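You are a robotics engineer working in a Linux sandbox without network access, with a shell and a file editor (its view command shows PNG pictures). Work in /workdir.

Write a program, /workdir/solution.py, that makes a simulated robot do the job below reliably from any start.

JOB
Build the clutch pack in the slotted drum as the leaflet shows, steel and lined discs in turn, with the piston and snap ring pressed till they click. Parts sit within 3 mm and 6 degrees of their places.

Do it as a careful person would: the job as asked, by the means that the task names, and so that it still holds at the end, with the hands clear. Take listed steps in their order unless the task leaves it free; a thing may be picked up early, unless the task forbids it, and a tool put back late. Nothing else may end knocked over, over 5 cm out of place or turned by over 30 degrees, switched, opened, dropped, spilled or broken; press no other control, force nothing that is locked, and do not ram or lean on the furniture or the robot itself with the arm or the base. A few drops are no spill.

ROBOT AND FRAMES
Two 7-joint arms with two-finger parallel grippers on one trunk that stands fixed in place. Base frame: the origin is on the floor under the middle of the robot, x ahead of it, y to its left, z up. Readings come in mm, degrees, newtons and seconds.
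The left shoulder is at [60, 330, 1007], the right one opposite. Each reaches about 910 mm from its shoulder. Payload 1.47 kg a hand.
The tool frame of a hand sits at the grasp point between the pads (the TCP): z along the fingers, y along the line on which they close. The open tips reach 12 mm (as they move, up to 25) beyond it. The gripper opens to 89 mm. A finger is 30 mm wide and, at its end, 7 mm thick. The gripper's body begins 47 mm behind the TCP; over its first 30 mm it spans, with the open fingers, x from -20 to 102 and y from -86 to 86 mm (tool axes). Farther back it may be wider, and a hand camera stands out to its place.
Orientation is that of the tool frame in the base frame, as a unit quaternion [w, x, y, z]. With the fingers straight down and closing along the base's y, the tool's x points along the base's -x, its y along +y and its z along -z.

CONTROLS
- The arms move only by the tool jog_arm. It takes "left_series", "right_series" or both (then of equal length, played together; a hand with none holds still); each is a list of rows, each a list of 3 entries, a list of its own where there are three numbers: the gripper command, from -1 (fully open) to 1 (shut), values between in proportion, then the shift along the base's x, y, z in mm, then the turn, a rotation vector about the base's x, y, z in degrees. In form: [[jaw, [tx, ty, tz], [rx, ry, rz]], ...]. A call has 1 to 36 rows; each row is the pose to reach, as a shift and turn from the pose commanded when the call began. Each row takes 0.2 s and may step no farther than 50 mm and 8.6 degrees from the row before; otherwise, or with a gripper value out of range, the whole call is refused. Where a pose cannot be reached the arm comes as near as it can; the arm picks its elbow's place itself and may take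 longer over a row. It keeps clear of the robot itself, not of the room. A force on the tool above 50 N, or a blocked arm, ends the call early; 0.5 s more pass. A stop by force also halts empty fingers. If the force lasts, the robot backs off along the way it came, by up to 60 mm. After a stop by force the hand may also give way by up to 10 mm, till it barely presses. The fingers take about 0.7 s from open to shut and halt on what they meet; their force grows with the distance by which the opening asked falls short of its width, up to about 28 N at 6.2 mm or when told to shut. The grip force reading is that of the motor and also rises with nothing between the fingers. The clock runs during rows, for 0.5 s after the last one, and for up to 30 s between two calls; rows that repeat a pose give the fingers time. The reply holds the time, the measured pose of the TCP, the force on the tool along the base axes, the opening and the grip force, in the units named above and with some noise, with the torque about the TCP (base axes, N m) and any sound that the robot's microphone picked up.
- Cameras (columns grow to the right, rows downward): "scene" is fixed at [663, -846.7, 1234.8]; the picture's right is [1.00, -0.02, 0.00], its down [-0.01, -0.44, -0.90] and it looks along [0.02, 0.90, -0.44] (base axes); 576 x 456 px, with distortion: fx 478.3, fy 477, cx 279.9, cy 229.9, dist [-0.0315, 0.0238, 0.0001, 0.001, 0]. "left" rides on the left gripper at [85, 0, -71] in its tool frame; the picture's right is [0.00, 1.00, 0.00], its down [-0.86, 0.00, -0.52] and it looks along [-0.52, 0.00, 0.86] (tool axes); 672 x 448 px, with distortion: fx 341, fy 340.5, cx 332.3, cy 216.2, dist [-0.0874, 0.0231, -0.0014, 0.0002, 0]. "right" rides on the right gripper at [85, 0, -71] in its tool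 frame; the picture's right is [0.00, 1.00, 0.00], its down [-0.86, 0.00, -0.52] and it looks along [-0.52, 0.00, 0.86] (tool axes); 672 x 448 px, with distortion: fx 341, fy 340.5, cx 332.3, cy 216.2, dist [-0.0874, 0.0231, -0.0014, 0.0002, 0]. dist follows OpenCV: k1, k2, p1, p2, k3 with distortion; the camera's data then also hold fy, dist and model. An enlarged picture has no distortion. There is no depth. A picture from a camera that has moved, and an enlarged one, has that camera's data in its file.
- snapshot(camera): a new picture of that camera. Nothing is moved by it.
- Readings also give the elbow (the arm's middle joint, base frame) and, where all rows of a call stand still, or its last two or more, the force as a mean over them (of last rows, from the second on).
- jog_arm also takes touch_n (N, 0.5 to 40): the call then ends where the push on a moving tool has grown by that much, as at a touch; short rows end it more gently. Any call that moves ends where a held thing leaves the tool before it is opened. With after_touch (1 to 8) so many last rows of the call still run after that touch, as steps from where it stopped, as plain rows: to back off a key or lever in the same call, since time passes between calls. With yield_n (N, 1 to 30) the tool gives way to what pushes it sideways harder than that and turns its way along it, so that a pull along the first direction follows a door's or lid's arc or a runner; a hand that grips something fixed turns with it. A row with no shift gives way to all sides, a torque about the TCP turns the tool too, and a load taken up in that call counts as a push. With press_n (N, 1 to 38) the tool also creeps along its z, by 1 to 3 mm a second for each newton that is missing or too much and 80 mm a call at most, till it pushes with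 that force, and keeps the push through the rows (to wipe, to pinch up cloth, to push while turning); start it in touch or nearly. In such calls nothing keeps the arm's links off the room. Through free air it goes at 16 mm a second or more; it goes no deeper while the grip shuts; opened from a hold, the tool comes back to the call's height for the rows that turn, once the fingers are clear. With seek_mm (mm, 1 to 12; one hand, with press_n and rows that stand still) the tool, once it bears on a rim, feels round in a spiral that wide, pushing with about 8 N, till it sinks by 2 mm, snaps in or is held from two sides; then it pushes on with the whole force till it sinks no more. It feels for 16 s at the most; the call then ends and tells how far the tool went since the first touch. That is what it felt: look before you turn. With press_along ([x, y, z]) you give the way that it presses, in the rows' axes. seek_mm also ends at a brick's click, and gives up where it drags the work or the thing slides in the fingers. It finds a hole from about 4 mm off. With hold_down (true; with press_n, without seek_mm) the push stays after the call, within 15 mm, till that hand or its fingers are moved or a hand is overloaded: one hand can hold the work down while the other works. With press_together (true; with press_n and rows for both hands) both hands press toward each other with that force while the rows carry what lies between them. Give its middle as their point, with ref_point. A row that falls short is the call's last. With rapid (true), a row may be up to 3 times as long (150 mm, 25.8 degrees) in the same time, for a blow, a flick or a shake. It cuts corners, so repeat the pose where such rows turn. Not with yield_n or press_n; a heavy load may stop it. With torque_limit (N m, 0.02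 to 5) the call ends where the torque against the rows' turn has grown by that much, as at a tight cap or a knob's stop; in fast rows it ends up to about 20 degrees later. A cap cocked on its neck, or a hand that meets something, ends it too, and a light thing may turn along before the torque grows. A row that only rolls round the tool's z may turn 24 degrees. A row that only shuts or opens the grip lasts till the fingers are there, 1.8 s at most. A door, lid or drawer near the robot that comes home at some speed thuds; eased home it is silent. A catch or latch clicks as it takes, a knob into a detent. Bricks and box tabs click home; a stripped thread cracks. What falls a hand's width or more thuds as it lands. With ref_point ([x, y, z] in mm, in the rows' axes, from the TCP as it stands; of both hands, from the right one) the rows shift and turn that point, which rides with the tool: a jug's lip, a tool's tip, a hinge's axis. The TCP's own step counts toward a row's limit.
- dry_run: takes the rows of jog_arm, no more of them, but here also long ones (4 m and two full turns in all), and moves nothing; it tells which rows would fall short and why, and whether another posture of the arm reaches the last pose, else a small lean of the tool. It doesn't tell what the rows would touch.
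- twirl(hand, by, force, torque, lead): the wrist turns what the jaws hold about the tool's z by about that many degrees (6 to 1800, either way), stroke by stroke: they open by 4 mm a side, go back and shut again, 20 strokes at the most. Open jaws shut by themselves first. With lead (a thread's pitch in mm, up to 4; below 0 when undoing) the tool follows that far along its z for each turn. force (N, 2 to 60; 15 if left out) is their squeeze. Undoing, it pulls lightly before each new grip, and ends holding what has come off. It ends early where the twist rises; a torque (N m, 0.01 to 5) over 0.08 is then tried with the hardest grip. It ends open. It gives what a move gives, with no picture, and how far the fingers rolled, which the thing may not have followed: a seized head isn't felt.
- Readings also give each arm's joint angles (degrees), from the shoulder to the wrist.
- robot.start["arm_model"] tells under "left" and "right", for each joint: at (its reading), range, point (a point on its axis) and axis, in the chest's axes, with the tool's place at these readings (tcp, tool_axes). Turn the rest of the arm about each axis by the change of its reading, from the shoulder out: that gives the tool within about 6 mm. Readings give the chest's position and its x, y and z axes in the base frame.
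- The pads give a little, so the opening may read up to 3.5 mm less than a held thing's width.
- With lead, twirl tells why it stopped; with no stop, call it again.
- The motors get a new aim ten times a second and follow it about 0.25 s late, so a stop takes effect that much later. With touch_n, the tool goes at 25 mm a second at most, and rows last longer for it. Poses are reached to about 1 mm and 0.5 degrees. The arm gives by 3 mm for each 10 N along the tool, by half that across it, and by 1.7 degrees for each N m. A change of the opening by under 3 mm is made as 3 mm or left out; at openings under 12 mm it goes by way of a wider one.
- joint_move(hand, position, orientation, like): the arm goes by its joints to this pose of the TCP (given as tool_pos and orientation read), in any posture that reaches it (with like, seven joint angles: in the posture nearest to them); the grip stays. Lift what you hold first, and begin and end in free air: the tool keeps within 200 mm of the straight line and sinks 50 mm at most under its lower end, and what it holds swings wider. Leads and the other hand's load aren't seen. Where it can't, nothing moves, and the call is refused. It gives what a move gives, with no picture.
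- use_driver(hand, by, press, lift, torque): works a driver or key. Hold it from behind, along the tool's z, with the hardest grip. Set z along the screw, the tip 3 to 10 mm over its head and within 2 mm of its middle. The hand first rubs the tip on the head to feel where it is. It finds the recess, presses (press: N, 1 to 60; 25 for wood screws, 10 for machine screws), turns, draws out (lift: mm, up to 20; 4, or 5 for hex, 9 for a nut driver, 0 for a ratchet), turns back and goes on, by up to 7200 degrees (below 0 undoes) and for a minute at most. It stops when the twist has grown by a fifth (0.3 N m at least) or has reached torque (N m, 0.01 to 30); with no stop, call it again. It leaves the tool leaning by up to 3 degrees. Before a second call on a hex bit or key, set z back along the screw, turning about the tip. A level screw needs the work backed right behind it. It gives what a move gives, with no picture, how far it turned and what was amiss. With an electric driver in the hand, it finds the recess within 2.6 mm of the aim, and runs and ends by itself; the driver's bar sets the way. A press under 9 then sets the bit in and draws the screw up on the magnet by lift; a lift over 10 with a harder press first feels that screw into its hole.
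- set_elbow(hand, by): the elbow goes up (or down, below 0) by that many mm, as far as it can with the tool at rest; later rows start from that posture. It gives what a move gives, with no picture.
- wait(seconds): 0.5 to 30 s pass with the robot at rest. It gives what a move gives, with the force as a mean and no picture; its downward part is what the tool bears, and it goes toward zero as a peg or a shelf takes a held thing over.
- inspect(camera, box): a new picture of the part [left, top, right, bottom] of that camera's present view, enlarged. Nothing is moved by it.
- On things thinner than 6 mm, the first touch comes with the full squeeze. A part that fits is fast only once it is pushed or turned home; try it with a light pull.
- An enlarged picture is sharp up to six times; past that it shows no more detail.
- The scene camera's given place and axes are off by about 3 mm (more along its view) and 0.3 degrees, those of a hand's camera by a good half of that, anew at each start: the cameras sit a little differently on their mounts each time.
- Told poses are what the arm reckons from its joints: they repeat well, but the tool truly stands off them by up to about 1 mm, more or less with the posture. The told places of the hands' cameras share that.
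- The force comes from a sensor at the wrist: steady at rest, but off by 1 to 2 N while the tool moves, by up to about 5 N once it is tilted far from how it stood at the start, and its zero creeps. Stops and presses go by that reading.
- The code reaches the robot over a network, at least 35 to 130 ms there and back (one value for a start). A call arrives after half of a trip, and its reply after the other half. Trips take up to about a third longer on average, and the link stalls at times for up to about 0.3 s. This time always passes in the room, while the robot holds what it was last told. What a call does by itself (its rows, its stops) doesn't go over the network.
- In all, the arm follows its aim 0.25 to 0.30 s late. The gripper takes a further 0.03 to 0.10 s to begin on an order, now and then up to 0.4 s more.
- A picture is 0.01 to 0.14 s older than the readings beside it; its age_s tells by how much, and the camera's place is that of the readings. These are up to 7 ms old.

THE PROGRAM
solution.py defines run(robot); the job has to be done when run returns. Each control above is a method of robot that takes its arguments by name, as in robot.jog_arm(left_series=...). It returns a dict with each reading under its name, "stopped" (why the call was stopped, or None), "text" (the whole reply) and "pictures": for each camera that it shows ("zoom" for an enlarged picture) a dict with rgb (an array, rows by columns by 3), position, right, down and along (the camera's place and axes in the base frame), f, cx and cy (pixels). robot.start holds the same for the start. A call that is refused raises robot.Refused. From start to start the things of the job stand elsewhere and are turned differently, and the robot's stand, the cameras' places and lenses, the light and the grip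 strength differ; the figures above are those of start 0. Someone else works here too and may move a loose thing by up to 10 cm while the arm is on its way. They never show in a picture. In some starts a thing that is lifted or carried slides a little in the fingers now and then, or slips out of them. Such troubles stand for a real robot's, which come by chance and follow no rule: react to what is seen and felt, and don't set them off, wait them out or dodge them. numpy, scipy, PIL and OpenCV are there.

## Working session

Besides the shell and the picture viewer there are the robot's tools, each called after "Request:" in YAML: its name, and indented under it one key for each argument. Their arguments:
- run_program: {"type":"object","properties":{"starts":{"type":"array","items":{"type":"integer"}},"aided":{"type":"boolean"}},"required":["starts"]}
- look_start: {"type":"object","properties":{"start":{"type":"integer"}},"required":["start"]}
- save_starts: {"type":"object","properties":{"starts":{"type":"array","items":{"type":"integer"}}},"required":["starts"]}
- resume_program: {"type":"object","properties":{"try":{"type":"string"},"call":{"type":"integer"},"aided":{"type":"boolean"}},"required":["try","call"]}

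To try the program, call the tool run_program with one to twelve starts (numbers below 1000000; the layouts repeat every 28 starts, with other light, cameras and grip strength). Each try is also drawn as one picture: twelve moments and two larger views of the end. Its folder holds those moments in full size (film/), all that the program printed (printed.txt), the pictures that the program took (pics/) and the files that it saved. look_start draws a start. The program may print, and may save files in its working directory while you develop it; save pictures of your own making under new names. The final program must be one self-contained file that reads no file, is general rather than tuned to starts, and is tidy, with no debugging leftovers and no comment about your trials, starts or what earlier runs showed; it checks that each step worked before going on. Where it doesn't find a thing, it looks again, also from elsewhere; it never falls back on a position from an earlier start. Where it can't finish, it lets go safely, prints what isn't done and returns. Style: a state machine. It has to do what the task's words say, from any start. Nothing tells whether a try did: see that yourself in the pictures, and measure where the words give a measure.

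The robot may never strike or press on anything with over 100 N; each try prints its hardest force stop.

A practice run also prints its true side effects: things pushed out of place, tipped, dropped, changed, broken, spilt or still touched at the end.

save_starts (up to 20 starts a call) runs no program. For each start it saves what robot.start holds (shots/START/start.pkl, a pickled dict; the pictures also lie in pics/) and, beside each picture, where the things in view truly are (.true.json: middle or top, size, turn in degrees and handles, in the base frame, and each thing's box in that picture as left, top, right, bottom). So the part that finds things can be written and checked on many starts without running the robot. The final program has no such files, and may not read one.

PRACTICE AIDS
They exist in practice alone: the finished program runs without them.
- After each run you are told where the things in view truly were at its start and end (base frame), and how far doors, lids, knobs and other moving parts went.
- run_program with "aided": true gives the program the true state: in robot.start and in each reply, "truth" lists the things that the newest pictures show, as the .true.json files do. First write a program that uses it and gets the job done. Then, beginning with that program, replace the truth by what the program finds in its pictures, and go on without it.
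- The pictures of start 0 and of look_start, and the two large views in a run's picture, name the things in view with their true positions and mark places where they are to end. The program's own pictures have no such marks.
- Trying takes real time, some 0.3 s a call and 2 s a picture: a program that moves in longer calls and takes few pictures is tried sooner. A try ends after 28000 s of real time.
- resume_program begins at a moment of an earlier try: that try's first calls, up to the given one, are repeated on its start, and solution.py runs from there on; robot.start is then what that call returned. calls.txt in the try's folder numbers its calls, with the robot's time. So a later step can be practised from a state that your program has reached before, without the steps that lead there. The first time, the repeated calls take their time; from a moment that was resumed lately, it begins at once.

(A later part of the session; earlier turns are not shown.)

```bash
cd /workdir && cat src/60_hand.py
```

```text
# ---------------------------------------------------------------------------------------------
# An arm with its gripper and camera
# ---------------------------------------------------------------------------------------------
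TOUCH = 4.0             # push that ends a guarded move
CLICK_FORCE = 42.0


class Hand:
    def __init__(self, robot, side):
        self.robot, self.side = robot, side
        self.read(robot.start)
        self.aim, self.opening = self.pose, self.width
        self.lens = robot.start["pictures"].get(side) or robot.snapshot(camera=side)["pictures"][side]
        self.mount = self.pose.inverse() @ Pose(self.lens["position"], np.column_stack(
            [self.lens[key] for key in ("right", "down", "along")]))
        self.offset = np.zeros(3)
        self.drum = None        # where this hand last found the drum
        self.home = Pose([600, 1.35 * SHOULDERS[side][1], 1030], tool_axes(0, 30))

    def read(self, reply):
        self.reply = reply
        w, x, y, z = reply[self.side + "_orientation"]
        self.pose = Pose(reply[self.side + "_tool_pos"], Rotation.from_quat([x, y, z, w]).as_matrix())
        self.force = np.array(reply[self.side + "_force"])
        self.width = reply[self.side + "_grip_width"]
        self.twisted = np.abs(reply[self.side + "_joint angles"][:5:2]).max() > 50
        self.stopped = bool(reply.get("stopped")) or "out of reach" in reply["text"]
        self.clicked = any(sound in (reply.get("heard") or "") for sound in ("snap", "click"))

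    def swing_to(self, goal):
        """Goes to a pose by the joints, ending with the elbow up and the wrist untwisted."""
        x, y, z, w = Rotation.from_matrix(goal.R).as_quat()
        self.read(self.robot.joint_move(hand=self.side, position=goal.c.tolist(),
                                        orientation=[w, x, y, z], like=[0, 0, 0, 100, 0, 70, 0]))
        self.aim = self.pose

    def play(self, poses, **options):
        jaw = float(np.clip(1 - 2 * self.opening / FULL_OPEN, -1, 1))
        rows = [[jaw, (pose.c - self.aim.c).tolist(), turn_between(self.aim.R, pose.R).tolist()]
                for pose in poses]
        self.read(self.robot.jog_arm(**{self.side + "_series": rows}, **options))
        self.stopped |= np.linalg.norm(self.pose.c - poses[-1].c) > 4 + 1.5 * np.linalg.norm(self.force)
        self.aim = self.pose if self.stopped else poses[-1]
        return not self.stopped

    def move(self, *goals, pace=45.0, **options):
        """Eases from pose to pose, at most pace mm to a row. Tells whether nothing stopped it."""
        poses, last = [], self.aim
        for goal in goals:
            shift, rotation = goal.c - last.c, turn_between(last.R, goal.R)
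            count = int(1.5 * max(np.linalg.norm(shift) / pace, np.linalg.norm(rotation) / 8)) + 1
            for share in np.arange(1, count + 1) / count:
                share = share * share * (3 - 2 * share)
                poses.append(Pose(last.c + share * shift, turn(share * rotation) @ last.R))
            last = goal
        poses.append(last)
        if not all(self.play(poses[k:k + 36], **options) for k in range(0, len(poses), 36)):
            return False
        if not options and np.linalg.norm(self.pose.c - last.c) > 1.5 > self.force[2]:
            self.aim = Pose(self.pose.c, last.R)
            self.play([last, last])
        return not self.stopped

    def set_opening(self, opening):
        self.opening = opening
        self.play([self.aim])

    def sink(self, level, step, most, unloaded):
        """Goes down to a level step by step, giving way sideways, and pushing with at most a
        force. unloaded is the force reading in free air."""
        pauses = 0
        while self.pose.c[2] > level + 0.4 and pauses < 5:
            push = self.force - unloaded
            sideways = np.linalg.norm(push[:2])
            give = unit(push[:2]) * min(0.2 + 0.15 * sideways, 0.9) * (sideways > 0.6)
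            strain = max(push[2], 0.7 * sideways) / most
            down = min(step * max(1 - strain ** 2, 0), self.pose.c[2] - level)
            pauses = pauses + 1 if strain > 0.85 else 0
            if not self.play([self.aim.shifted([*give, -down])]):
                break
        return self.pose.c[2] < level + 0.8

    def picture(self, box):
        rows, columns = self.lens["rgb"].shape[:2]
        box = np.clip(np.round(box), 0, [columns, rows] * 2).astype(int).tolist()
        return self.robot.inspect(camera=self.side, box=box)["pictures"]["zoom"]

    def look(self, point, radius, opening=None):
        """An enlarged view of what lies within a radius of a point."""
        p = (self.pose @ self.mount).local(point)
        rays = p[:2] / p[2] + np.array([[-1], [1]]) * radius / p[2]
        rays = rays * (1 + self.lens["dist"][0] * np.minimum(rays ** 2, 1))
        box = (self.lens["f"] * rays + [self.lens["cx"], self.lens["cy"]]).ravel()
        return View(self.picture(box), self.pose, opening or self.width, self.offset)

    def calibrate(self):
        """Finds where the camera sits from the open fingers in its picture."""
        picture = self.picture([140, 220, 530, 448])
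        offset, quality = camera_offset(View(picture, self.pose, self.width), self.width)
        if quality > 0.85:
            self.offset = offset
        return quality > 0.85

    def pose_to_see(self, point, distance, lean=22):
        """A pose in reach from which the camera looks down on a point."""
        direction = heading(point - SHOULDERS[self.side])
        for lean in range(lean, 60, 3):
            axes = tool_axes(direction, lean)
            pose = Pose(point - axes @ (CAMERA_PLACE + distance * CLEAR_SIGHT), axes)
            if stretch(self.side, pose.c, pose.R) < FULL_STRETCH - 10:
                break
        return pose


def press_till_click(hands, levels):
    """Pushes down step by step, always with the hand that bears least, but not past a level."""
    unloaded = {hand: hand.force for hand in hands}
    for _ in range(50 * len(hands)):
        pushes = {hand: hand.force - unloaded[hand] for hand in hands}
        hand = min(hands, key=lambda h: pushes[h][2] - 0.3 * (h.pose.c[2] - levels[h]))
        push = pushes[hand]
        if sum(pushes.values())[2] > CLICK_FORCE or hand.pose.c[2] < levels[hand]:
            break
        hand.opening = hand.width       # or the jaws would shut against the load that splays them
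        hand.play([hand.aim.shifted([*(0.25 * push[:2]), -0.8 if push[2] < 2 else -1.5])])
        if hand.clicked or hand.stopped:
            break
        for other in hands:
            other.read(hand.reply)
    return hand.clicked
```

```bash
cd /workdir && cat src/70_job.py
```

```text
# ---------------------------------------------------------------------------------------------
# The job, as a state machine: each state is a method that gives the next one
# ---------------------------------------------------------------------------------------------
MOST_TRIES = 14         # for one step of the leaflet
GOOD_FIT = 0.45


class Job:
    def __init__(self, robot):
        self.hands = {side: Hand(robot, side) for side in SHOULDERS}
        self.hand = None            # the one at work; the other is parked
        self.station = None
        self.loose = []
        self.thing = self.seat = self.grasp = self.held = self.release = None
        self.tries = self.searches = 0
        self.moved = Counter()      # kinds that were set aside in this step

    def run(self):
        state = self.prepare
        while state is not None:
            try:
                state = state()
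            except self.hands["left"].robot.Refused as refusal:
                print(f"Refused: {refusal}")
                state = None if state in (self.give_up, self.finish) else self.give_up

    # -- Helpers ------------------------------------------------------------------------------
    @property
    def due(self):
        return LEAFLET_ORDER[len(self.station.stack)]

    @property
    def others(self):
        return [thing for thing in self.loose if thing is not self.thing]

    @property
    def screens(self):
        """What may hide some of the part at hand."""
        return [self.station.drum, *[thing for thing in self.others if lies_on(thing, self.thing)
                                     or thing.kind in (PISTON, HUB)]]

    @property
    def safe_height(self):
        return (self.station.frame.c[2] if self.station else BENCH_HEIGHT + DRUM.rest) + HOVER

    def lifted(self, pose):
        """The pose, raised till the hand and what it holds clear everything on the bench."""
        lowest = pose.world(hand_points(round(self.hand.opening)))[:, 2].min()
        if self.held is not None:
            lowest = min(lowest, Thing(self.thing.kind, pose @ self.held).lowest())
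        return pose.raised(max(self.safe_height - lowest, 0))

    def travel(self, goal):
        pace = 45 if self.held is None else 28
        if np.linalg.norm(turn_between(self.hand.aim.R, goal.R)) < 5 > apart(self.hand.aim.c, goal.c):
            return self.hand.move(goal, pace=pace)
        return self.hand.move(self.lifted(self.hand.aim), self.lifted(goal), goal, pace=pace)

    def use(self, side):
        if self.hand is not None and (self.hand.side != side or self.hand.twisted):
            self.park()
        self.hand = self.hands[side]
        if self.station is not None:
            self.station.drum.pose = self.hand.drum

    def park(self):
        self.travel(self.hand.home)
        if self.hand.twisted:
            self.hand.swing_to(self.hand.home)
        self.hand = None

    def look_from_above(self, point, radius):
        self.hand.opening = FULL_OPEN
        self.travel(self.hand.pose_to_see(point, 200))
        return self.hand.look(point, radius)

    def look_aslant(self, point, radius):
        """A second view, after the one from above, which tells height and tilt."""
        inwards = np.sign(point[1] - SHOULDERS[self.hand.side][1])
        self.hand.move(self.hand.aim @ Pose([-15, 100 * inwards, -7]))
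        return self.hand.look(point, radius)

    def find_in_hand(self, expected):
        """Sets held to the part's pose in the tool's frame, or to None. Gives the view."""
        hand, kind = self.hand, self.thing.kind
        expected = hand.pose @ expected
        view = hand.look(expected.c - 10 * UP, 62, self.grasp.meeting + 2)
        free = "xyzt" if kind is HUB and self.station.holds(expected) else "xyztw"
        thing = refine(kind, expected, [view], free=free)
        for tilt in (0, -8, 8):
            start = Pose(expected.c, turn(tilt * hand.pose.R[:, 1]) @ expected.R)
            other = refine(kind, fit(kind, start, [view], COARSE, free=free), [view], free=free)
            thing = other if other.score > thing.score + 0.03 else thing
        there = thing.score > GOOD_FIT and np.linalg.norm(thing.pose.c - expected.c) < 12
        self.held = hand.pose.inverse() @ thing.pose if there else None
        return view

    def sits_well(self, thing):
        off = self.station.seat().inverse() @ thing.pose
        turned = thing.kind.outline[:, 7].any() and abs(wrap(off.yaw, thing.kind.period)) > 4.5
        highest = 6.0 if thing.kind in (PISTON, SNAP) else 2.2     # these still have to click
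        return np.hypot(*off.c[:2]) < 2.6 and off.c[2] < highest and off.tilt < 4.5 and not turned

    # -- States -------------------------------------------------------------------------------
    def prepare(self):
        for hand in self.hands.values():
            hand.swing_to(hand.home)
            hand.set_opening(FULL_OPEN)
            for shift in (50, -50, -100):
                if hand.calibrate():
                    break
                hand.move(hand.home.shifted([shift, 0, 30]))
        return self.survey

    def survey(self):
        """Looks over the bench with both hands; a repeated search looks from other places."""
        views, shift = [], (0, 40, -40)[self.searches % 3]
        for side in sorted(self.hands, key=lambda s: self.hands[s] is not self.hand):
            self.use(side)
            self.hand.opening = FULL_OPEN
            for y in np.sign(SHOULDERS[side][1]) * (np.array([70, 240, 410, 580]) + shift / 2):
                axes = tool_axes(0, 30)
                self.travel(Pose([650 + shift, y, 1180] - axes @ CAMERA_PLACE, axes))
                views.append(View(self.hand.picture([110, 0, 562, 330]), self.hand.pose,
                                  self.hand.width, self.hand.offset))
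            self.park()
        self.searches += 1
        if self.station is None:
            drums = find_things(views, {DRUM: 1}, BENCH_HEIGHT)
            if not drums or not self.measure_drum(drums[0], views):
                return self.survey if self.searches < 3 else self.give_up
        station = self.station
        wanted = Counter(LEAFLET_ORDER[len(station.stack):])
        self.loose = find_things(views, wanted, station.frame.c[2] + BENCH_TOP, [station.drum])
        self.loose = [thing for thing in self.loose if not station.holds(thing.pose)]
        return self.choose

    def measure_drum(self, drum, views):
        for side in self.hands:
            self.use(side)
            close = [self.look_from_above(drum.pose.c, 66)]
            self.travel(self.hand.pose_to_see(drum.pose.c, 140, lean=10))
            close.append(self.hand.look(drum.pose.c, 62))
            drum = locate(DRUM, drum.pose, close)
            if drum.score < GOOD_FIT:
                return False
            drum.pose = drum.pose.spun(-60 * round((drum.pose.yaw + 90) / 60))
            self.hand.drum = drum.pose
            self.park()
        middle = np.mean([hand.drum.c for hand in self.hands.values()], 0)
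        self.station = Station(Pose(middle, drum.pose.R), views)
        return True

    def choose(self):
        """Picks the next part of the leaflet, or else the thing that lies on it."""
        station = self.station
        if len(station.stack) == len(LEAFLET_ORDER):
            return self.finish
        self.tries += 1
        if self.tries > MOST_TRIES:
            return self.give_up
        wanted = [thing for thing in self.loose if thing.kind is self.due]
        wanted = [thing for thing in wanted if station.holds(thing.pose)] or wanted
        free = [thing for thing in self.loose
                if not any(lies_on(other, thing) for other in self.loose if other is not thing)]
        for self.thing in sorted(set(wanted) & set(free), key=lambda t: apart(t.pose.c, station.frame.c)):
            self.seat, self.grasp = plan_move(station, self.thing, self.others, self.moved[self.due])
            if self.grasp:
                return self.examine
        if not wanted and self.searches < 1:
            return self.survey
        for self.thing in sorted(free, key=lambda t: -t.pose.c[2]):
            near = any(apart(self.thing.pose.c, t.pose.c) < 90 for t in wanted)
            may_hide = not wanted and self.thing.kind in (PISTON, HUB)
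            if (near or may_hide) and self.moved[self.thing.kind] < 1 + near:
                self.seat, self.grasp = plan_aside(station, self.thing, self.others)
                if self.grasp:
                    return self.examine
        return self.survey if self.searches < 4 else self.give_up

    def examine(self):
        """Finds the part again, from above and from the side, and settles on a grasp."""
        self.use(self.grasp.side)
        thing, radius = self.thing, self.thing.kind.radius + 22
        views = [self.look_from_above(thing.pose.c, radius), self.look_aslant(thing.pose.c, radius)]
        seen = locate(thing.kind, thing.pose, views, self.screens)
        if seen.score < GOOD_FIT or colour_share(seen, views, self.screens) < 0.4:
            self.searches = 0
            return self.survey
        thing.pose, bearable = seen.pose, max(AWKWARD, self.grasp.cost + 2)
        self.grasp = plan_grasp(self.station, thing, self.seat, self.others, [self.hand.side])
        return self.approach if self.grasp and self.grasp.cost < bearable else self.choose

    def approach(self):
        """Measures the part once more, with the fingers just over it."""
        hand, thing, kind = self.hand, self.thing, self.thing.kind
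        hand.opening = self.grasp.coming
        self.travel(thing.pose.shifted(32 * thing.pose.R[:, 2]) @ self.grasp.tool)
        views = [hand.look(thing.pose.c, kind.radius + 10)]
        pose = fit(kind, thing.pose, views, COARSE[1:], self.screens, "xy")
        seen = refine(kind, pose, views, self.screens, "xyzw")
        if seen.score < 0.35 or np.linalg.norm(seen.pose.c - thing.pose.c) > 5:
            return self.choose
        thing.pose = seen.pose
        return self.take

    def take(self):
        hand, thing, grasp = self.hand, self.thing, self.grasp
        at, out = thing.pose @ grasp.tool, thing.pose.R[:, 2]
        hand.opening = grasp.coming
        hand.move(at.shifted(18 * out))
        hand.move(at, pace=6, touch_n=TOUCH)
        short = (hand.pose.c - at.c) @ out
        if hand.stopped and short > 0:
            hand.move(hand.aim.shifted(0.8 * out))
        if short < 2:
            hand.set_opening(grasp.holding)
            gripped = hand.pose.inverse() @ thing.pose
            if hand.move(hand.aim.shifted(10 * out), hand.aim.raised(28), pace=10):
                self.find_in_hand(gripped)
            if self.held is not None and (grasp.tool @ self.held).tilt < 9:
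                return self.carry
            hand.move(at.shifted(out), pace=6, touch_n=TOUCH)
            hand.set_opening(grasp.coming)
            self.held = None
        hand.move(hand.aim.shifted(25 * out))
        self.station.spurned.append(at)
        return self.choose

    def carry(self):
        """Brings the part over its seat and sees how it lies in the fingers there."""
        hand, kind, station = self.hand, self.thing.kind, self.station
        self.release = None
        for looks in range(4):
            if station.holds(self.seat):
                self.seat = station.seat()
            self.release = plan_release(station, kind, self.grasp, self.held, self.seat,
                                        self.others, self.release)[1]
            if self.release is None:
                return self.put_back
            over = self.lifted(self.release)
            if looks and np.linalg.norm(turn_between(hand.aim.R, over.R)) < 8:
                return self.lower
            self.travel(over)
            view = self.find_in_hand(self.held)
            if self.held is None:
                return self.recover
            if station.holds(self.seat):
                hand.drum = station.follow_drum([view], Thing(kind, hand.pose @ self.held))
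        return self.put_back

    def lower(self):
        hand, kind, release = self.hand, self.thing.kind, self.release
        level = release.c[2]
        hand.move(self.lifted(release), pace=10)
        if not self.station.holds(self.seat):
            hand.move(release, pace=6, touch_n=TOUCH)
            return self.let_go
        entry = max(self.station.drum.pose.c[2] + 1 - Thing(kind, release @ self.held).lowest(), 0)
        hand.move(release.raised(entry), pace=6, touch_n=TOUCH)
        unloaded = hand.force
        most = 2.5 if kind is not HUB else 5.0
        if hand.sink(max(level + entry - 8, level), 0.8, most, unloaded):
            hand.sink(level, 2.0, most, unloaded)
        if kind is HUB:
            self.mesh(level, unloaded)
        if hand.pose.c[2] - level > (3 if kind is HUB else max(entry - 3.5, 2)):
            self.tries += 1
            hand.move(self.lifted(hand.aim), pace=10)
            return self.carry if self.tries <= MOST_TRIES else self.put_back
        return self.let_go

    def mesh(self, level, unloaded):
        """Rocks the hub to and fro, with a light push, till its splines pass the discs' teeth."""
        hand, swing = self.hand, 4.0
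        phases = sin(np.arange(45, 721, 45))
        while hand.pose.c[2] > level + 1.2 and swing < 20:
            axis, height = Pose(hand.aim.world(self.held.c)), hand.pose.c[2]
            hand.play([axis.spun(swing * share) @ axis.inverse() @ hand.aim for share in phases])
            hand.sink(level, 2.5, 6.0, unloaded)
            swing *= 1.0 if hand.pose.c[2] < height - 1 else 1.4

    def let_go(self):
        hand = self.hand
        hand.set_opening(self.grasp.leaving)
        self.held = None
        hand.move(self.lifted(hand.aim), pace=12)
        if self.station.holds(self.seat):
            return self.check
        self.thing.pose, self.searches = self.seat, 0
        self.moved[self.thing.kind] += 1
        return self.choose

    def see_in_drum(self):
        """The due part as it lies in the drum, or None."""
        hand, kind, station = self.hand, self.due, self.station
        seat = station.seat()
        hand.set_opening(FULL_OPEN)
        views = [hand.look(seat.c, 58), self.look_from_above(seat.c, 60)]
        hand.drum = station.follow_drum(views, Thing(kind, seat))
        seat = station.seat()
        screens = [station.drum, *[thing for thing in station.contents() if thing.kind is HUB]]
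        thing = refine(kind, fit(kind, seat, views, COARSE[1:], screens), views, screens)
        if thing.score < 0.6 or not self.sits_well(thing):
            views = [views[1], self.look_aslant(seat.c, 60)]
            fits = [locate(kind, seat.raised(rise), views, screens) for rise in (0, 15, 30)]
            thing = max(refine(kind, thing.pose, views, screens), *fits, key=lambda t: t.score)
        return thing if thing.score > 0.35 and colour_share(thing, views, screens) > 0.4 else None

    def check(self):
        thing = self.see_in_drum()
        self.loose = self.others
        if thing is None:
            self.searches = 0
            return self.survey
        if not self.sits_well(thing):
            self.loose.append(thing)
            return self.choose
        return self.press if thing.kind in (PISTON, SNAP) else self.step_done

    def press(self):
        """Presses the piston or the snap ring home."""
        station, levels = self.station, {}
        poses = plan_piston_press(station) if self.due is PISTON else plan_ring_press(station)
        planned_for = station.drum.pose
        if self.hand.side not in poses:
            self.park()
        for side in sorted(poses, key=lambda s: self.hands[s] is not self.hand):
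            self.hand = hand = self.hands[side]
            at = hand.drum @ planned_for.inverse() @ poses[side]
            hand.opening = ASTRIDE if self.due is PISTON else 0
            self.travel(self.lifted(at))
            hand.move(at.raised(4), pace=6, touch_n=TOUCH)
            levels[hand] = at.c[2] - 4.5
        clicked = press_till_click(list(levels), levels)
        for hand in levels:
            hand.move(hand.pose.raised(3), pace=4)
        for self.hand in levels:
            self.park()
        self.tries += 1
        if clicked:
            return self.step_done
        return self.recover if self.tries <= MOST_TRIES else self.give_up

    def step_done(self):
        print(f"Step {len(self.station.stack) + 1}: the {self.due.name} is in.")
        self.station.stack.append(Thing(self.due, self.station.drum.pose.inverse() @ self.station.seat()))
        self.tries = self.searches = 0
        self.station.spurned, self.moved = [], Counter()
        return self.choose

    def put_back(self):
        """Sets down a part that can't go in as it is held, to take it anew."""
        kind, station = self.thing.kind, self.station
        station.spurned.append(self.thing.pose @ self.grasp.tool)
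        places = station.free_places(kind, self.others)
        places.sort(key=lambda place: apart(place.c, self.thing.pose.c))
        for self.seat in [*places, self.thing.pose]:
            self.release = plan_release(station, kind, self.grasp, self.held, self.seat,
                                        self.others)[1]
            if self.release is not None and not station.holds(self.seat):
                break
        else:
            self.release = self.thing.pose @ self.grasp.tool
        self.travel(self.lifted(self.release))
        self.hand.move(self.release, pace=6, touch_n=TOUCH)
        return self.let_go

    def recover(self):
        """The part has got away: it may lie in the drum or anywhere on the bench."""
        self.use(self.grasp.side)
        self.seat = self.station.seat()
        self.travel(self.hand.pose_to_see(self.seat.c, 160))
        return self.check

    def give_up(self):
        if self.held is not None:
            self.hand.move(self.hand.aim.raised(-100), pace=6, touch_n=TOUCH)
            self.hand.set_opening(self.grasp.leaving)
            self.held = None
        done = len(self.station.stack) if self.station else 0
        print("Not done: " + ", ".join(kind.name for kind in LEAFLET_ORDER[done:]) + ".")
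        return self.finish

    def finish(self):
        if self.hand is not None:
            self.park()


def run(robot):
    Job(robot).run()
```

```bash
cd /workdir && cat dev/debug.py dev/resume.py dev/ed.py dev/build.sh dev/show.sh dev/sum.py dev/drift.py dev/t13.py dev/off.py; ls runs | tail -30
```

```text
# ======== development layer ========
import builtins, pickle, time, traceback
_log = open('log.txt', 'w', buffering=1)
def log(*a): builtins.print(*a, file=_log)
def print(*a): log('PRINT', *a); (builtins.print(*a) if not str(a[0]).startswith('Step') else None)
np.set_printoptions(precision=1, suppress=True, linewidth=170)
NAMES = {'apply piston': PISTON, 'return spring pack': SPRING, 'needle thrust race': RACE, 'lugged steel disc': STEEL, 'lined disc': LINED, 'thick backing disc': BACKING, 'splined hub': HUB, 'snap ring': SNAP, 'slotted drum': DRUM}
DBG = {'truth': [], 'n': 0, 't': 0, 'views': [], 'pics': 0}
class Spy:
    def __init__(s, r): s.r = r; s.start = r.start; s.Refused = r.Refused
    def __getattr__(s, name):
        def call(**kw):
            rep = getattr(s.r, name)(**kw); DBG['n'] += 1; DBG['last'] = rep; DBG['t'] = rep.get('time', DBG['t'])
            if rep.get('truth') is not None and rep.get('pictures'): DBG['truth'] = rep['truth']
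            if name == 'jog_arm':
                h = 'left' if 'left_series' in kw else 'right'
                extra = {k[:14]: str(v)[-170:] for k, v in rep.items() if not k.startswith(('left', 'right', 'chest', 'stopped in')) and k not in ('text', 'pictures', 'truth', 'time') and v is not None}
                opts = {k: v for k, v in kw.items() if 'series' not in k and k != 'press_along'}
                if 'stopped' in extra: extra['stopped'] = 'touch' if 'as much as was asked' in rep['stopped'] else rep['stopped'][8:200]
                f = np.array(rep[h + '_force']); quiet = np.linalg.norm(f - DBG.get('f', 0)) < 0.7 and abs(rep[h + '_grip_width'] - DBG.get('w', 0)) < 1
                if extra or (opts or len(kw[h + '_series']) == 1) and not quiet:
                    DBG['f'], DBG['w'] = f, rep[h + '_grip_width']
                    log(f"   #{DBG['n']} {h[0]}", *opts, *rep[h + '_tool_pos'], 'F', *rep[h + '_force'], 'w', rep[h + '_grip_width'], 'g', rep[h + '_finger_force'], extra or '')
            return rep
        return call
def vs_truth(t):
    mid = t.pose.world([0, 0, -t.kind.height / 2])
    c = [u for u in DBG['truth'] if NAMES.get(u['name']) is t.kind]
    if not c: return ''
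    u = min(c, key=lambda u: np.linalg.norm(mid - u['centre']))
    return f"TRUE {u['centre']} t{u['tilt']} y{u['yaw']:.0f} err {mid - u['centre']}"
def show(t): return 'None' if t is None else f"{t.kind.name[:6]} {t.pose.c} t{t.pose.tilt:.1f} y{t.pose.yaw:.1f} s{t.score:.2f}"
def showg(g):
    if g is None: return 'no grasp'
    return f"{g.side[0]} lean {np.degrees(np.arccos(-g.tool.R[2, 2])):.0f} depth {-g.tool.world([-15, 0, tip_reach(g.meeting)])[2]:.0f} w{g.meeting} cost {g.cost:.1f}"
import io
STATES = ('choose', 'examine', 'approach', 'take', 'carry', 'lower', 'let_go', 'check', 'press', 'survey', 'put_back', 'recover')
_states = []
def _make(name): return object.__new__(globals()[name])
class _P(pickle.Pickler):
    def persistent_id(s, o):
        if isinstance(o, Kind): return ('kind', o.name)
        if isinstance(o, Spy): return ('robot', 0)
        if isinstance(o, type) and o.__name__ in ('Pose', 'Thing', 'Grasp', 'Hand', 'Station', 'Job'): return ('cls', o.__name__)
        if isinstance(o, dict) and 'left_tool_pos' in o: return ('zeros', 1)
        if isinstance(o, np.ndarray) and o.size > 1e5: return ('zeros', o.shape)
def dump_state(job):
    f = io.BytesIO(); _P(f).dump(job.__dict__); return f.getvalue()
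def load_state(data, robot):
    class U(pickle.Unpickler):
        def persistent_load(s, p):
            return {'kind': lambda n: [k for k in NAMES.values() if k.name == n][0], 'robot': lambda n: robot, 'cls': lambda n: globals()[n], 'zeros': lambda n: np.zeros(n, np.uint8)}[p[0]](p[1])
    return U(io.BytesIO(data)).load()
RESUME = None
def _wrap(name):
    f = getattr(Job, name)
    def g(self, *a):
        state = name not in ('find_in_hand', 'see_in_drum', 'measure_drum')
        if state: log(f"#{DBG['n']} t={DBG['t']:.0f} {name}")
        if name in STATES: _states.append((DBG['n'], name, dump_state(self))); pickle.dump(_states, open('states.pkl', 'wb'))
        before = self.thing and self.thing.pose
        t0 = time.process_time(); r = f(self, *a); cpu = time.process_time() - t0
        if name == 'survey' and self.station: log('   ', *[f"{t.kind.name[:4]}{self.station.frame.local(t.pose.c).round().astype(int).tolist()}t{t.pose.tilt:.0f}s{t.score:.2f}".replace(' ','') for t in self.loose])
        if name == 'prepare': log('   ', [h.offset for h in self.hands.values()])
        if name == 'measure_drum': log('    drum', r, [(h.drum.c, round(h.drum.yaw, 1)) for h in self.hands.values() if h.drum], self.station and round(self.station.frame.yaw, 2))
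        pass
        if name == 'examine': log('   ', show(self.thing), vs_truth(self.thing), showg(self.grasp), f'dir {heading((self.thing.pose @ self.grasp.tool).R[:, 0]):.0f}' if self.grasp else '')
        if name == 'approach': log('    close', self.thing.kind.name[:4], self.thing.pose.c - before.c, round(self.thing.pose.yaw - before.yaw, 1), vs_truth(self.thing).split('err')[-1])
        if name == 'find_in_hand':
            if self.held is None: log('    NOT HELD', vs_truth(Thing(self.thing.kind, self.hand.pose @ a[0])))
            else:
                d = self.grasp.tool @ self.held; t = Thing(self.thing.kind, self.hand.pose @ self.held)
                log('    held', d.c, turn_between(np.eye(3), d.R), f's{agreement(t.kind, t.pose, [r])[0]:.2f} tilt {t.pose.tilt:.1f} yaw {t.pose.yaw:.1f}', vs_truth(t))
        if name == 'carry' and self.release is not None and self.held is not None: log(f"    drop {(self.release @ self.held).c[2] - self.seat.c[2]:.1f} dir {heading(self.release.R[:, 0]):.0f} to", self.release.c)
        if name == 'see_in_drum':
            log('    seen', show(r), r and (r.pose.c - self.station.seat().c), vs_truth(r or Thing(self.due, self.station.seat())))
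        if name == 'press': log('    pressed', r.__name__)
        if cpu > 4: log(f'    cpu {cpu:.0f}')
        return r
    g.__name__ = name; setattr(Job, name, g)
for _n in [n for n, f in vars(Job).items() if callable(f) and n not in ('__init__', 'run', 'lifted', 'travel', 'use', 'park', 'look_from_above', 'look_aslant', 'drum_shift', 'sits_well')]: _wrap(_n)
_fd = Station.follow_drum
def _follow(self, views, part):
    a = self.drum.pose; b = _fd(self, views, part); screens = [part, *self.contents()]
    log('    drum', b.c, f'y{b.yaw:.1f}', 'moved', b.c - a.c if b is not a else 'REJECTED', 's%.2f n%d' % agreement(DRUM, b, views, screens), vs_truth(self.drum)[:36])
    return b
Station.follow_drum = _follow
_play = Hand.play
def _pl(self, poses, **o):
    r = _play(self, poses, **o); rep = DBG['last']
    d = self.pose.c - poses[-1].c
    if not rep.get('stopped') and 'press_n' not in o and (self.stopped or np.linalg.norm(d) > 1.5 + 1.2 * np.linalg.norm(self.force)):
        log(f"    #{DBG['n']} ASTRAY", self.aim is not poses[-1], d, turn_between(poses[-1].R, self.pose.R), f'stretch {stretch(self.side, poses[-1].c, poses[-1].R):.0f}', rep[self.side + '_joint angles'], rep[self.side + '_elbow'], [l for l in rep['text'].split('\n') if not l.startswith(('left_', 'right_', 'chest', 'time', 'left joints', 'right joints'))])
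    return r
Hand.play = _pl
_View = View.__init__
def _view(self, picture, tool=None, opening=FULL_OPEN, offset=np.zeros(3)):
    _View(self, picture, tool, opening, offset)
    p = {k: v for k, v in picture.items() if k != 'rgb'}
    pickle.dump((p, cv2.imencode('.jpg', self.rgb[..., ::-1], [1, 96])[1], tool.c, tool.R, opening, offset, DBG['truth']), open(f"v{DBG['n']:04d}.pkl", 'wb'))
View.__init__ = _view
def run(robot):
    t0 = time.time(); job = Job(Spy(robot))
    if RESUME:
        DBG['n'], name, data = RESUME
        old = load_state(data, job.hands['left'].robot)
        for side, h in old['hands'].items(): h.__dict__ = {**job.hands[side].__dict__, **h.__dict__}
        DBG['last'] = robot.start
        job.__dict__.update(old); job.prepare = getattr(job, name)
    try: job.run()
    except Exception: log(traceback.format_exc()); raise
    log('real', round(time.time() - t0), 'cpu', round(time.process_time()))
import sys,pickle,subprocess
run,call=sys.argv[1],int(sys.argv[2])
S=pickle.load(open(f'/workdir/runs/{run}/states.pkl','rb'))
c=[s for s in S if s[0]==call and (len(sys.argv)<4 or s[1]==sys.argv[3])]
extra=open('/workdir/dev/'+sys.argv[4]).read() if len(sys.argv)>4 else ''
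open('/workdir/dev/_r.py','w').write(f'RESUME = {c[0]!r}\n'+extra)
subprocess.run(['bash','/workdir/dev/build.sh','_r.py']); print(c[0][:2])
def edit(f,*pairs):
    f='/workdir/src/'+f if '/' not in f else f
    s=open(f).read()
    for a,b in pairs:
        assert a in s,(f,a)
        s=s.replace(a,b)
    open(f,'w').write(s)
#!/bin/bash
cd /workdir; cat src/*.py > solution.py
if [ "$1" != "final" ]; then cat dev/debug.py >> solution.py; [ -n "$1" ] && cat dev/$1 >> solution.py; fi
cd /tmp && python3 -m py_compile /workdir/solution.py && wc -l /workdir/solution.py
#!/bin/bash
# show.sh run from to
sed -n "$2,$3p" /workdir/runs/$1/log.txt | cut -c1-150 | grep -v "cpu\|choose\|step_done\|PRINT Step\|let_go\| take$\| examine$\|^    drum.*moved \[" | sed 's/ TRUE / T/; s/\.0,/,/g; s/\.0\]/]/g; s/^ *//'
import sys,glob,re
import numpy as np
for d in sorted(glob.glob(f'/workdir/runs/{sys.argv[1]}_start*'),key=lambda d:int(d.split('start')[1])):
    L=open(d+'/log.txt').read().split('\n'); out=[]; kind='';step=0; last=None; st=''
    for l in L:
        m=re.match(r'#(\d+) t=(\d+) (\w+)',l)
        if m:
            n,st=m[1],m[3]
            if st in('survey','put_back','recover','give_up','nudge'): out.append(f'{st}#{n}')
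            if st=='carry' and last=='lower': out.append(f'RELOWER#{n}')
            if st=='choose' and last in('check','examine','take','approach'): out.append(f'{last}>choose#{n}')
            if st=='examine' and last=='take': out.append(f'RETAKE#{n}')
            if st=='choose' and last=='let_go': out.append(f'aside:{kind}')
            if st=='mesh': t0=int(m[2])
            if last=='mesh': out.append(f'mesh{int(m[2])-t0}s')
            last=st
        m=re.match(r'    (\w+).*lean (\d+) depth (\d+)',l)
        if m: kind=m[1]; g=f'{m[2]}/{m[3]}'; prev=None
        if 'Step' in l: step=int(l.split()[2][:-1])
        m=re.match(r'    held \[(.*?)\] \[(.*?)\]',l)
        if m:
            v=np.array((m[1]+' '+m[2]).split(),float)
            dv=v-(prev if prev is not None else 0)
            if np.linalg.norm(dv[:3])>(2.8 if prev is None else 2) or np.linalg.norm(dv[3:])>4: out.append(f"{'off' if prev is None else 'SLID'}:{kind}{g}#{n}{np.round(dv).astype(int).tolist()}".replace(' ',''))
            prev=v
        if 'NOT HELD' in l: out.append(f'NOTHELD:{kind}{g}#{n}')
        if 'pressed' in l and 'step_done' not in l: out.append(f'NOCLICK#{n}')
        if 'Traceback' in l or 'Refused' in l: out.append('CRASH')
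        if 'thud' in l: out.append(f'thud#{n}')
    print(d.split('/')[-1],f'steps {step}',' '.join(out[1:])[:600])
import glob,re,sys,numpy as np
np.set_printoptions(precision=2,suppress=True,linewidth=150)
D={}
for f in sorted(glob.glob(f'/workdir/runs/{sys.argv[1]}_*/log.txt')):
    st=''
    for l in open(f):
        m=re.match(r'#(\d+) t=(\d+) (\w+)',l)
        if m: st=m[3]; first=True
        m=re.match(r'    drop (\S+) dir (\S+) to \[(.*?)\]',l)
        if m: to=np.array(m[3].split(),float); drop=float(m[1]); dr=float(m[2])
        m=re.match(r'   #\d+ (\w) (\S+) (\S+) (\S+) F',l)
        if m and st=='let_go' and first: at=np.array(m.groups()[1:],float); first=False
        m=re.match(r'    seen (\w+).*s[\d.]+ \[(.*?)\]',l)
        if m: D.setdefault(m[1],[]).append([*(at-to),drop,dr,*np.array(m[2].split(),float)[:2]])
for k,v in D.items():
    v=np.array(v); print(k,len(v),'drift mean',v[:,:3].mean(0),'sd',v[:,:3].std(0),'seen mean',v[:,5:].mean(0),'sd',v[:,5:].std(0),'resid sd',(v[:,5:]-v[:,:2]).std(0),'|r|>.7: %.2f'%np.mean(np.hypot(*v[:,5:].T)>.7))
if len(sys.argv)>2: print(np.array(D[sys.argv[2]])[:24])
exec(open('/workdir/dev/off.py').read())
K={k.name:k for k in NAMES.values()}
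S=pickle.load(open('tmp/scenes.pkl','rb'))
def scene(s,y=None):
    r=[r for r in S if r.endswith('start%d'%s)][0]
    th=[Thing(K[n],Pose(c,R)) for n,c,R in S[r]]; drum=[t for t in th if t.kind is DRUM][0]
    d=np.array([0,0 if y is None else y-drum.pose.c[1],0])
    for t in th: t.pose=t.pose.shifted(d)
    th.remove(drum)
    for kind,hider in ((STEEL,PISTON),(LINED,HUB)):
        if sum(t.kind is kind for t in th)<4:
            h=[t for t in th if t.kind is hider][0]; fr=drum.pose.spun(-60*round((drum.pose.yaw+90)/60)).spun(90)
            c=min([fr.world([x,yy,RAIL_TOP+2.4]) for x,yy,g,_ in RAIL_PAIRS],key=lambda c:apart(c,h.pose.c)); th.append(Thing(kind,Pose(c)))
    j=object.__new__(Job); j.station=Station(drum.pose.spun(-60*round((drum.pose.yaw+90)/60)),[]); j.loose=th
    j.tries=j.searches=0; j.spurned=[]; j.moved=Counter(); return j
def play(s,y=None,only=None):
    j=scene(s,y); st=j.station; out=[]; t0=time.time()
    while len(st.stack)<14:
        have=[t for t in j.loose if t.kind is j.due]
        if not have or only and j.due not in only:
            if have: j.loose.remove(min(have,key=lambda t: apart(t.pose.c,st.frame.c)))
            st.stack.append(Thing(j.due,st.drum.pose.inverse()@st.seat())); continue
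        nxt=j.choose()
        if nxt.__name__!='examine':
            out.append(f'{j.due.name[:4]} !!!!{nxt.__name__} {st.frame.local(have[0].pose.c).round()}'); j.thing=have[0]
        else:
            g,t=j.grasp,j.thing
            c2,tool=plan_release(st,t.kind,g,g.tool.inverse(),j.seat,j.others); drop=(tool@g.tool.inverse()).c[2]-j.seat.c[2]
            d=-g.tool.world([-15,0,tip_reach(g.meeting)])[2]
            out.append(f"{t.kind.name[:3]} {g.side[0]}{np.degrees(np.arccos(-g.tool.R[2,2])):.0f} d{d:.0f} h{drop:.0f} c{g.cost:.0f}")
            if not st.holds(j.seat):
                out[-1]+=f'->{st.frame.local(j.seat.c)[:2].round().astype(int)}'; t.pose=j.seat; j.moved[t.kind]+=1; continue
        j.loose=j.others; st.stack.append(Thing(j.due,st.drum.pose.inverse()@st.seat())); j.tries=0; j.moved=Counter()
    print(s,f'y{st.frame.c[1]:.0f} {time.time()-t0:.0f}s',*out,sep='|',flush=True)
import sys,glob,pickle,time,os; sys.path.insert(0,'/workdir')
from mont import mont
for _f in sorted(glob.glob('/workdir/src/*.py')): exec(compile(open(_f).read(),_f,'exec'))
np.set_printoptions(precision=2,suppress=True,linewidth=170)
def _pose(st,h):
    q=st[h+'_orientation']; return Pose(st[h+'_tool_pos'],Rotation.from_quat([q[1],q[2],q[3],q[0]]).as_matrix())
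def load_view(f,off=None):
    d=pickle.load(open(f,'rb')); st=d['state']; pic=d['pic']
    h=min(('left','right'),key=lambda h:np.linalg.norm(np.array(st[h+'_tool_pos'])-pic['position']))
    v=View(pic,_pose(st,h),st[h+'_grip_width'],np.zeros(3) if off is None else off[h]); v.hand=h; v.pic=pic; v.w=st[h+'_grip_width']; return v
NAMES={'apply piston':PISTON,'return spring pack':SPRING,'needle thrust race':RACE,'lugged steel disc':STEEL,'lined disc':LINED,'thick backing disc':BACKING,'splined hub':HUB,'snap ring':SNAP,'slotted drum':DRUM}
def draw(view,things,screens=(),gain=1.4,mask=True):
    im=np.clip(255*(view.rgb/255.)**(1/gain),0,255).astype(np.uint8).copy()
    if mask:
        e=cv2.morphologyEx(view.free,cv2.MORPH_GRADIENT,np.ones((2,2),np.uint8))>0; im[e]=(255,0,255)
    for t in things:
        p,_,tell=visible_edges(t.kind,t.pose,view,screens)
        for (u,v),k in zip(view.pixels(p),tell): cv2.circle(im,(int(u*8),int(v*8)),7,(0,255,255) if k else (0,255,0),-1,cv2.LINE_AA,3)
        u,v=view.pixels(t.pose.c); cv2.putText(im,f'{t.kind.name[:5]} {t.score:.2f}',(int(u)-30,int(v)),0,.45,(255,60,60),1)
    return im
RUNS=sorted(glob.glob('/workdir/runs/010_start*'))+['/workdir/runs/009_start8']

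def lv(run,n):
    p,j,c,R,o,off,tr=pickle.load(open(f'/workdir/runs/{run}/v{n:04d}.pkl','rb'))
    p['rgb']=cv2.imdecode(j,1)[...,::-1]; v=View(p,Pose(c,R),o,off); v.truth=tr; v.pic=p; v.w=o; return v
def save(ims,name='tmp/m.png',cols=2,h=480):
    ims=[cv2.resize(i,(int(i.shape[1]*h/i.shape[0]),h),interpolation=cv2.INTER_AREA) for i in ims]
    W=max(i.shape[1] for i in ims); ims=[np.pad(i,((0,0),(0,W-i.shape[1]),(0,0))) for i in ims]
    while len(ims)%cols: ims.append(ims[0]*0)
    cv2.imwrite(name,np.vstack([np.hstack(ims[k:k+cols]) for k in range(0,len(ims),cols)])[...,::-1])

import io
def ls(run,call,name=None):
    S=pickle.load(open(f'/workdir/runs/{run}/states.pkl','rb'))
    data=[s for s in S if s[0]==call and name in (None,s[1])][0][2]
    class U(pickle.Unpickler):
        def persistent_load(s,p): return {'kind':lambda n:[k for k in NAMES.values() if k.name==n][0],'robot':lambda n:None,'cls':lambda n:globals()[n],'zeros':lambda n:np.zeros(n,np.uint8)}[p[0]](p[1])
    j=object.__new__(Job); j.__dict__.update(U(io.BytesIO(data)).load()); return j
034_start3
035_start0
035_start1
035_start4
035_start5
035_start6
035_start9
036_start1
036_start10
036_start11
036_start12
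036_start13
036_start2
036_start3
036_start5
036_start7
036_start8
036_start9
037_start1009
037_start1010
037_start1016
037_start1020
037_start28
037_start31
037_start32
037_start33
037_start34
037_start37
037_start38
037_start39
```

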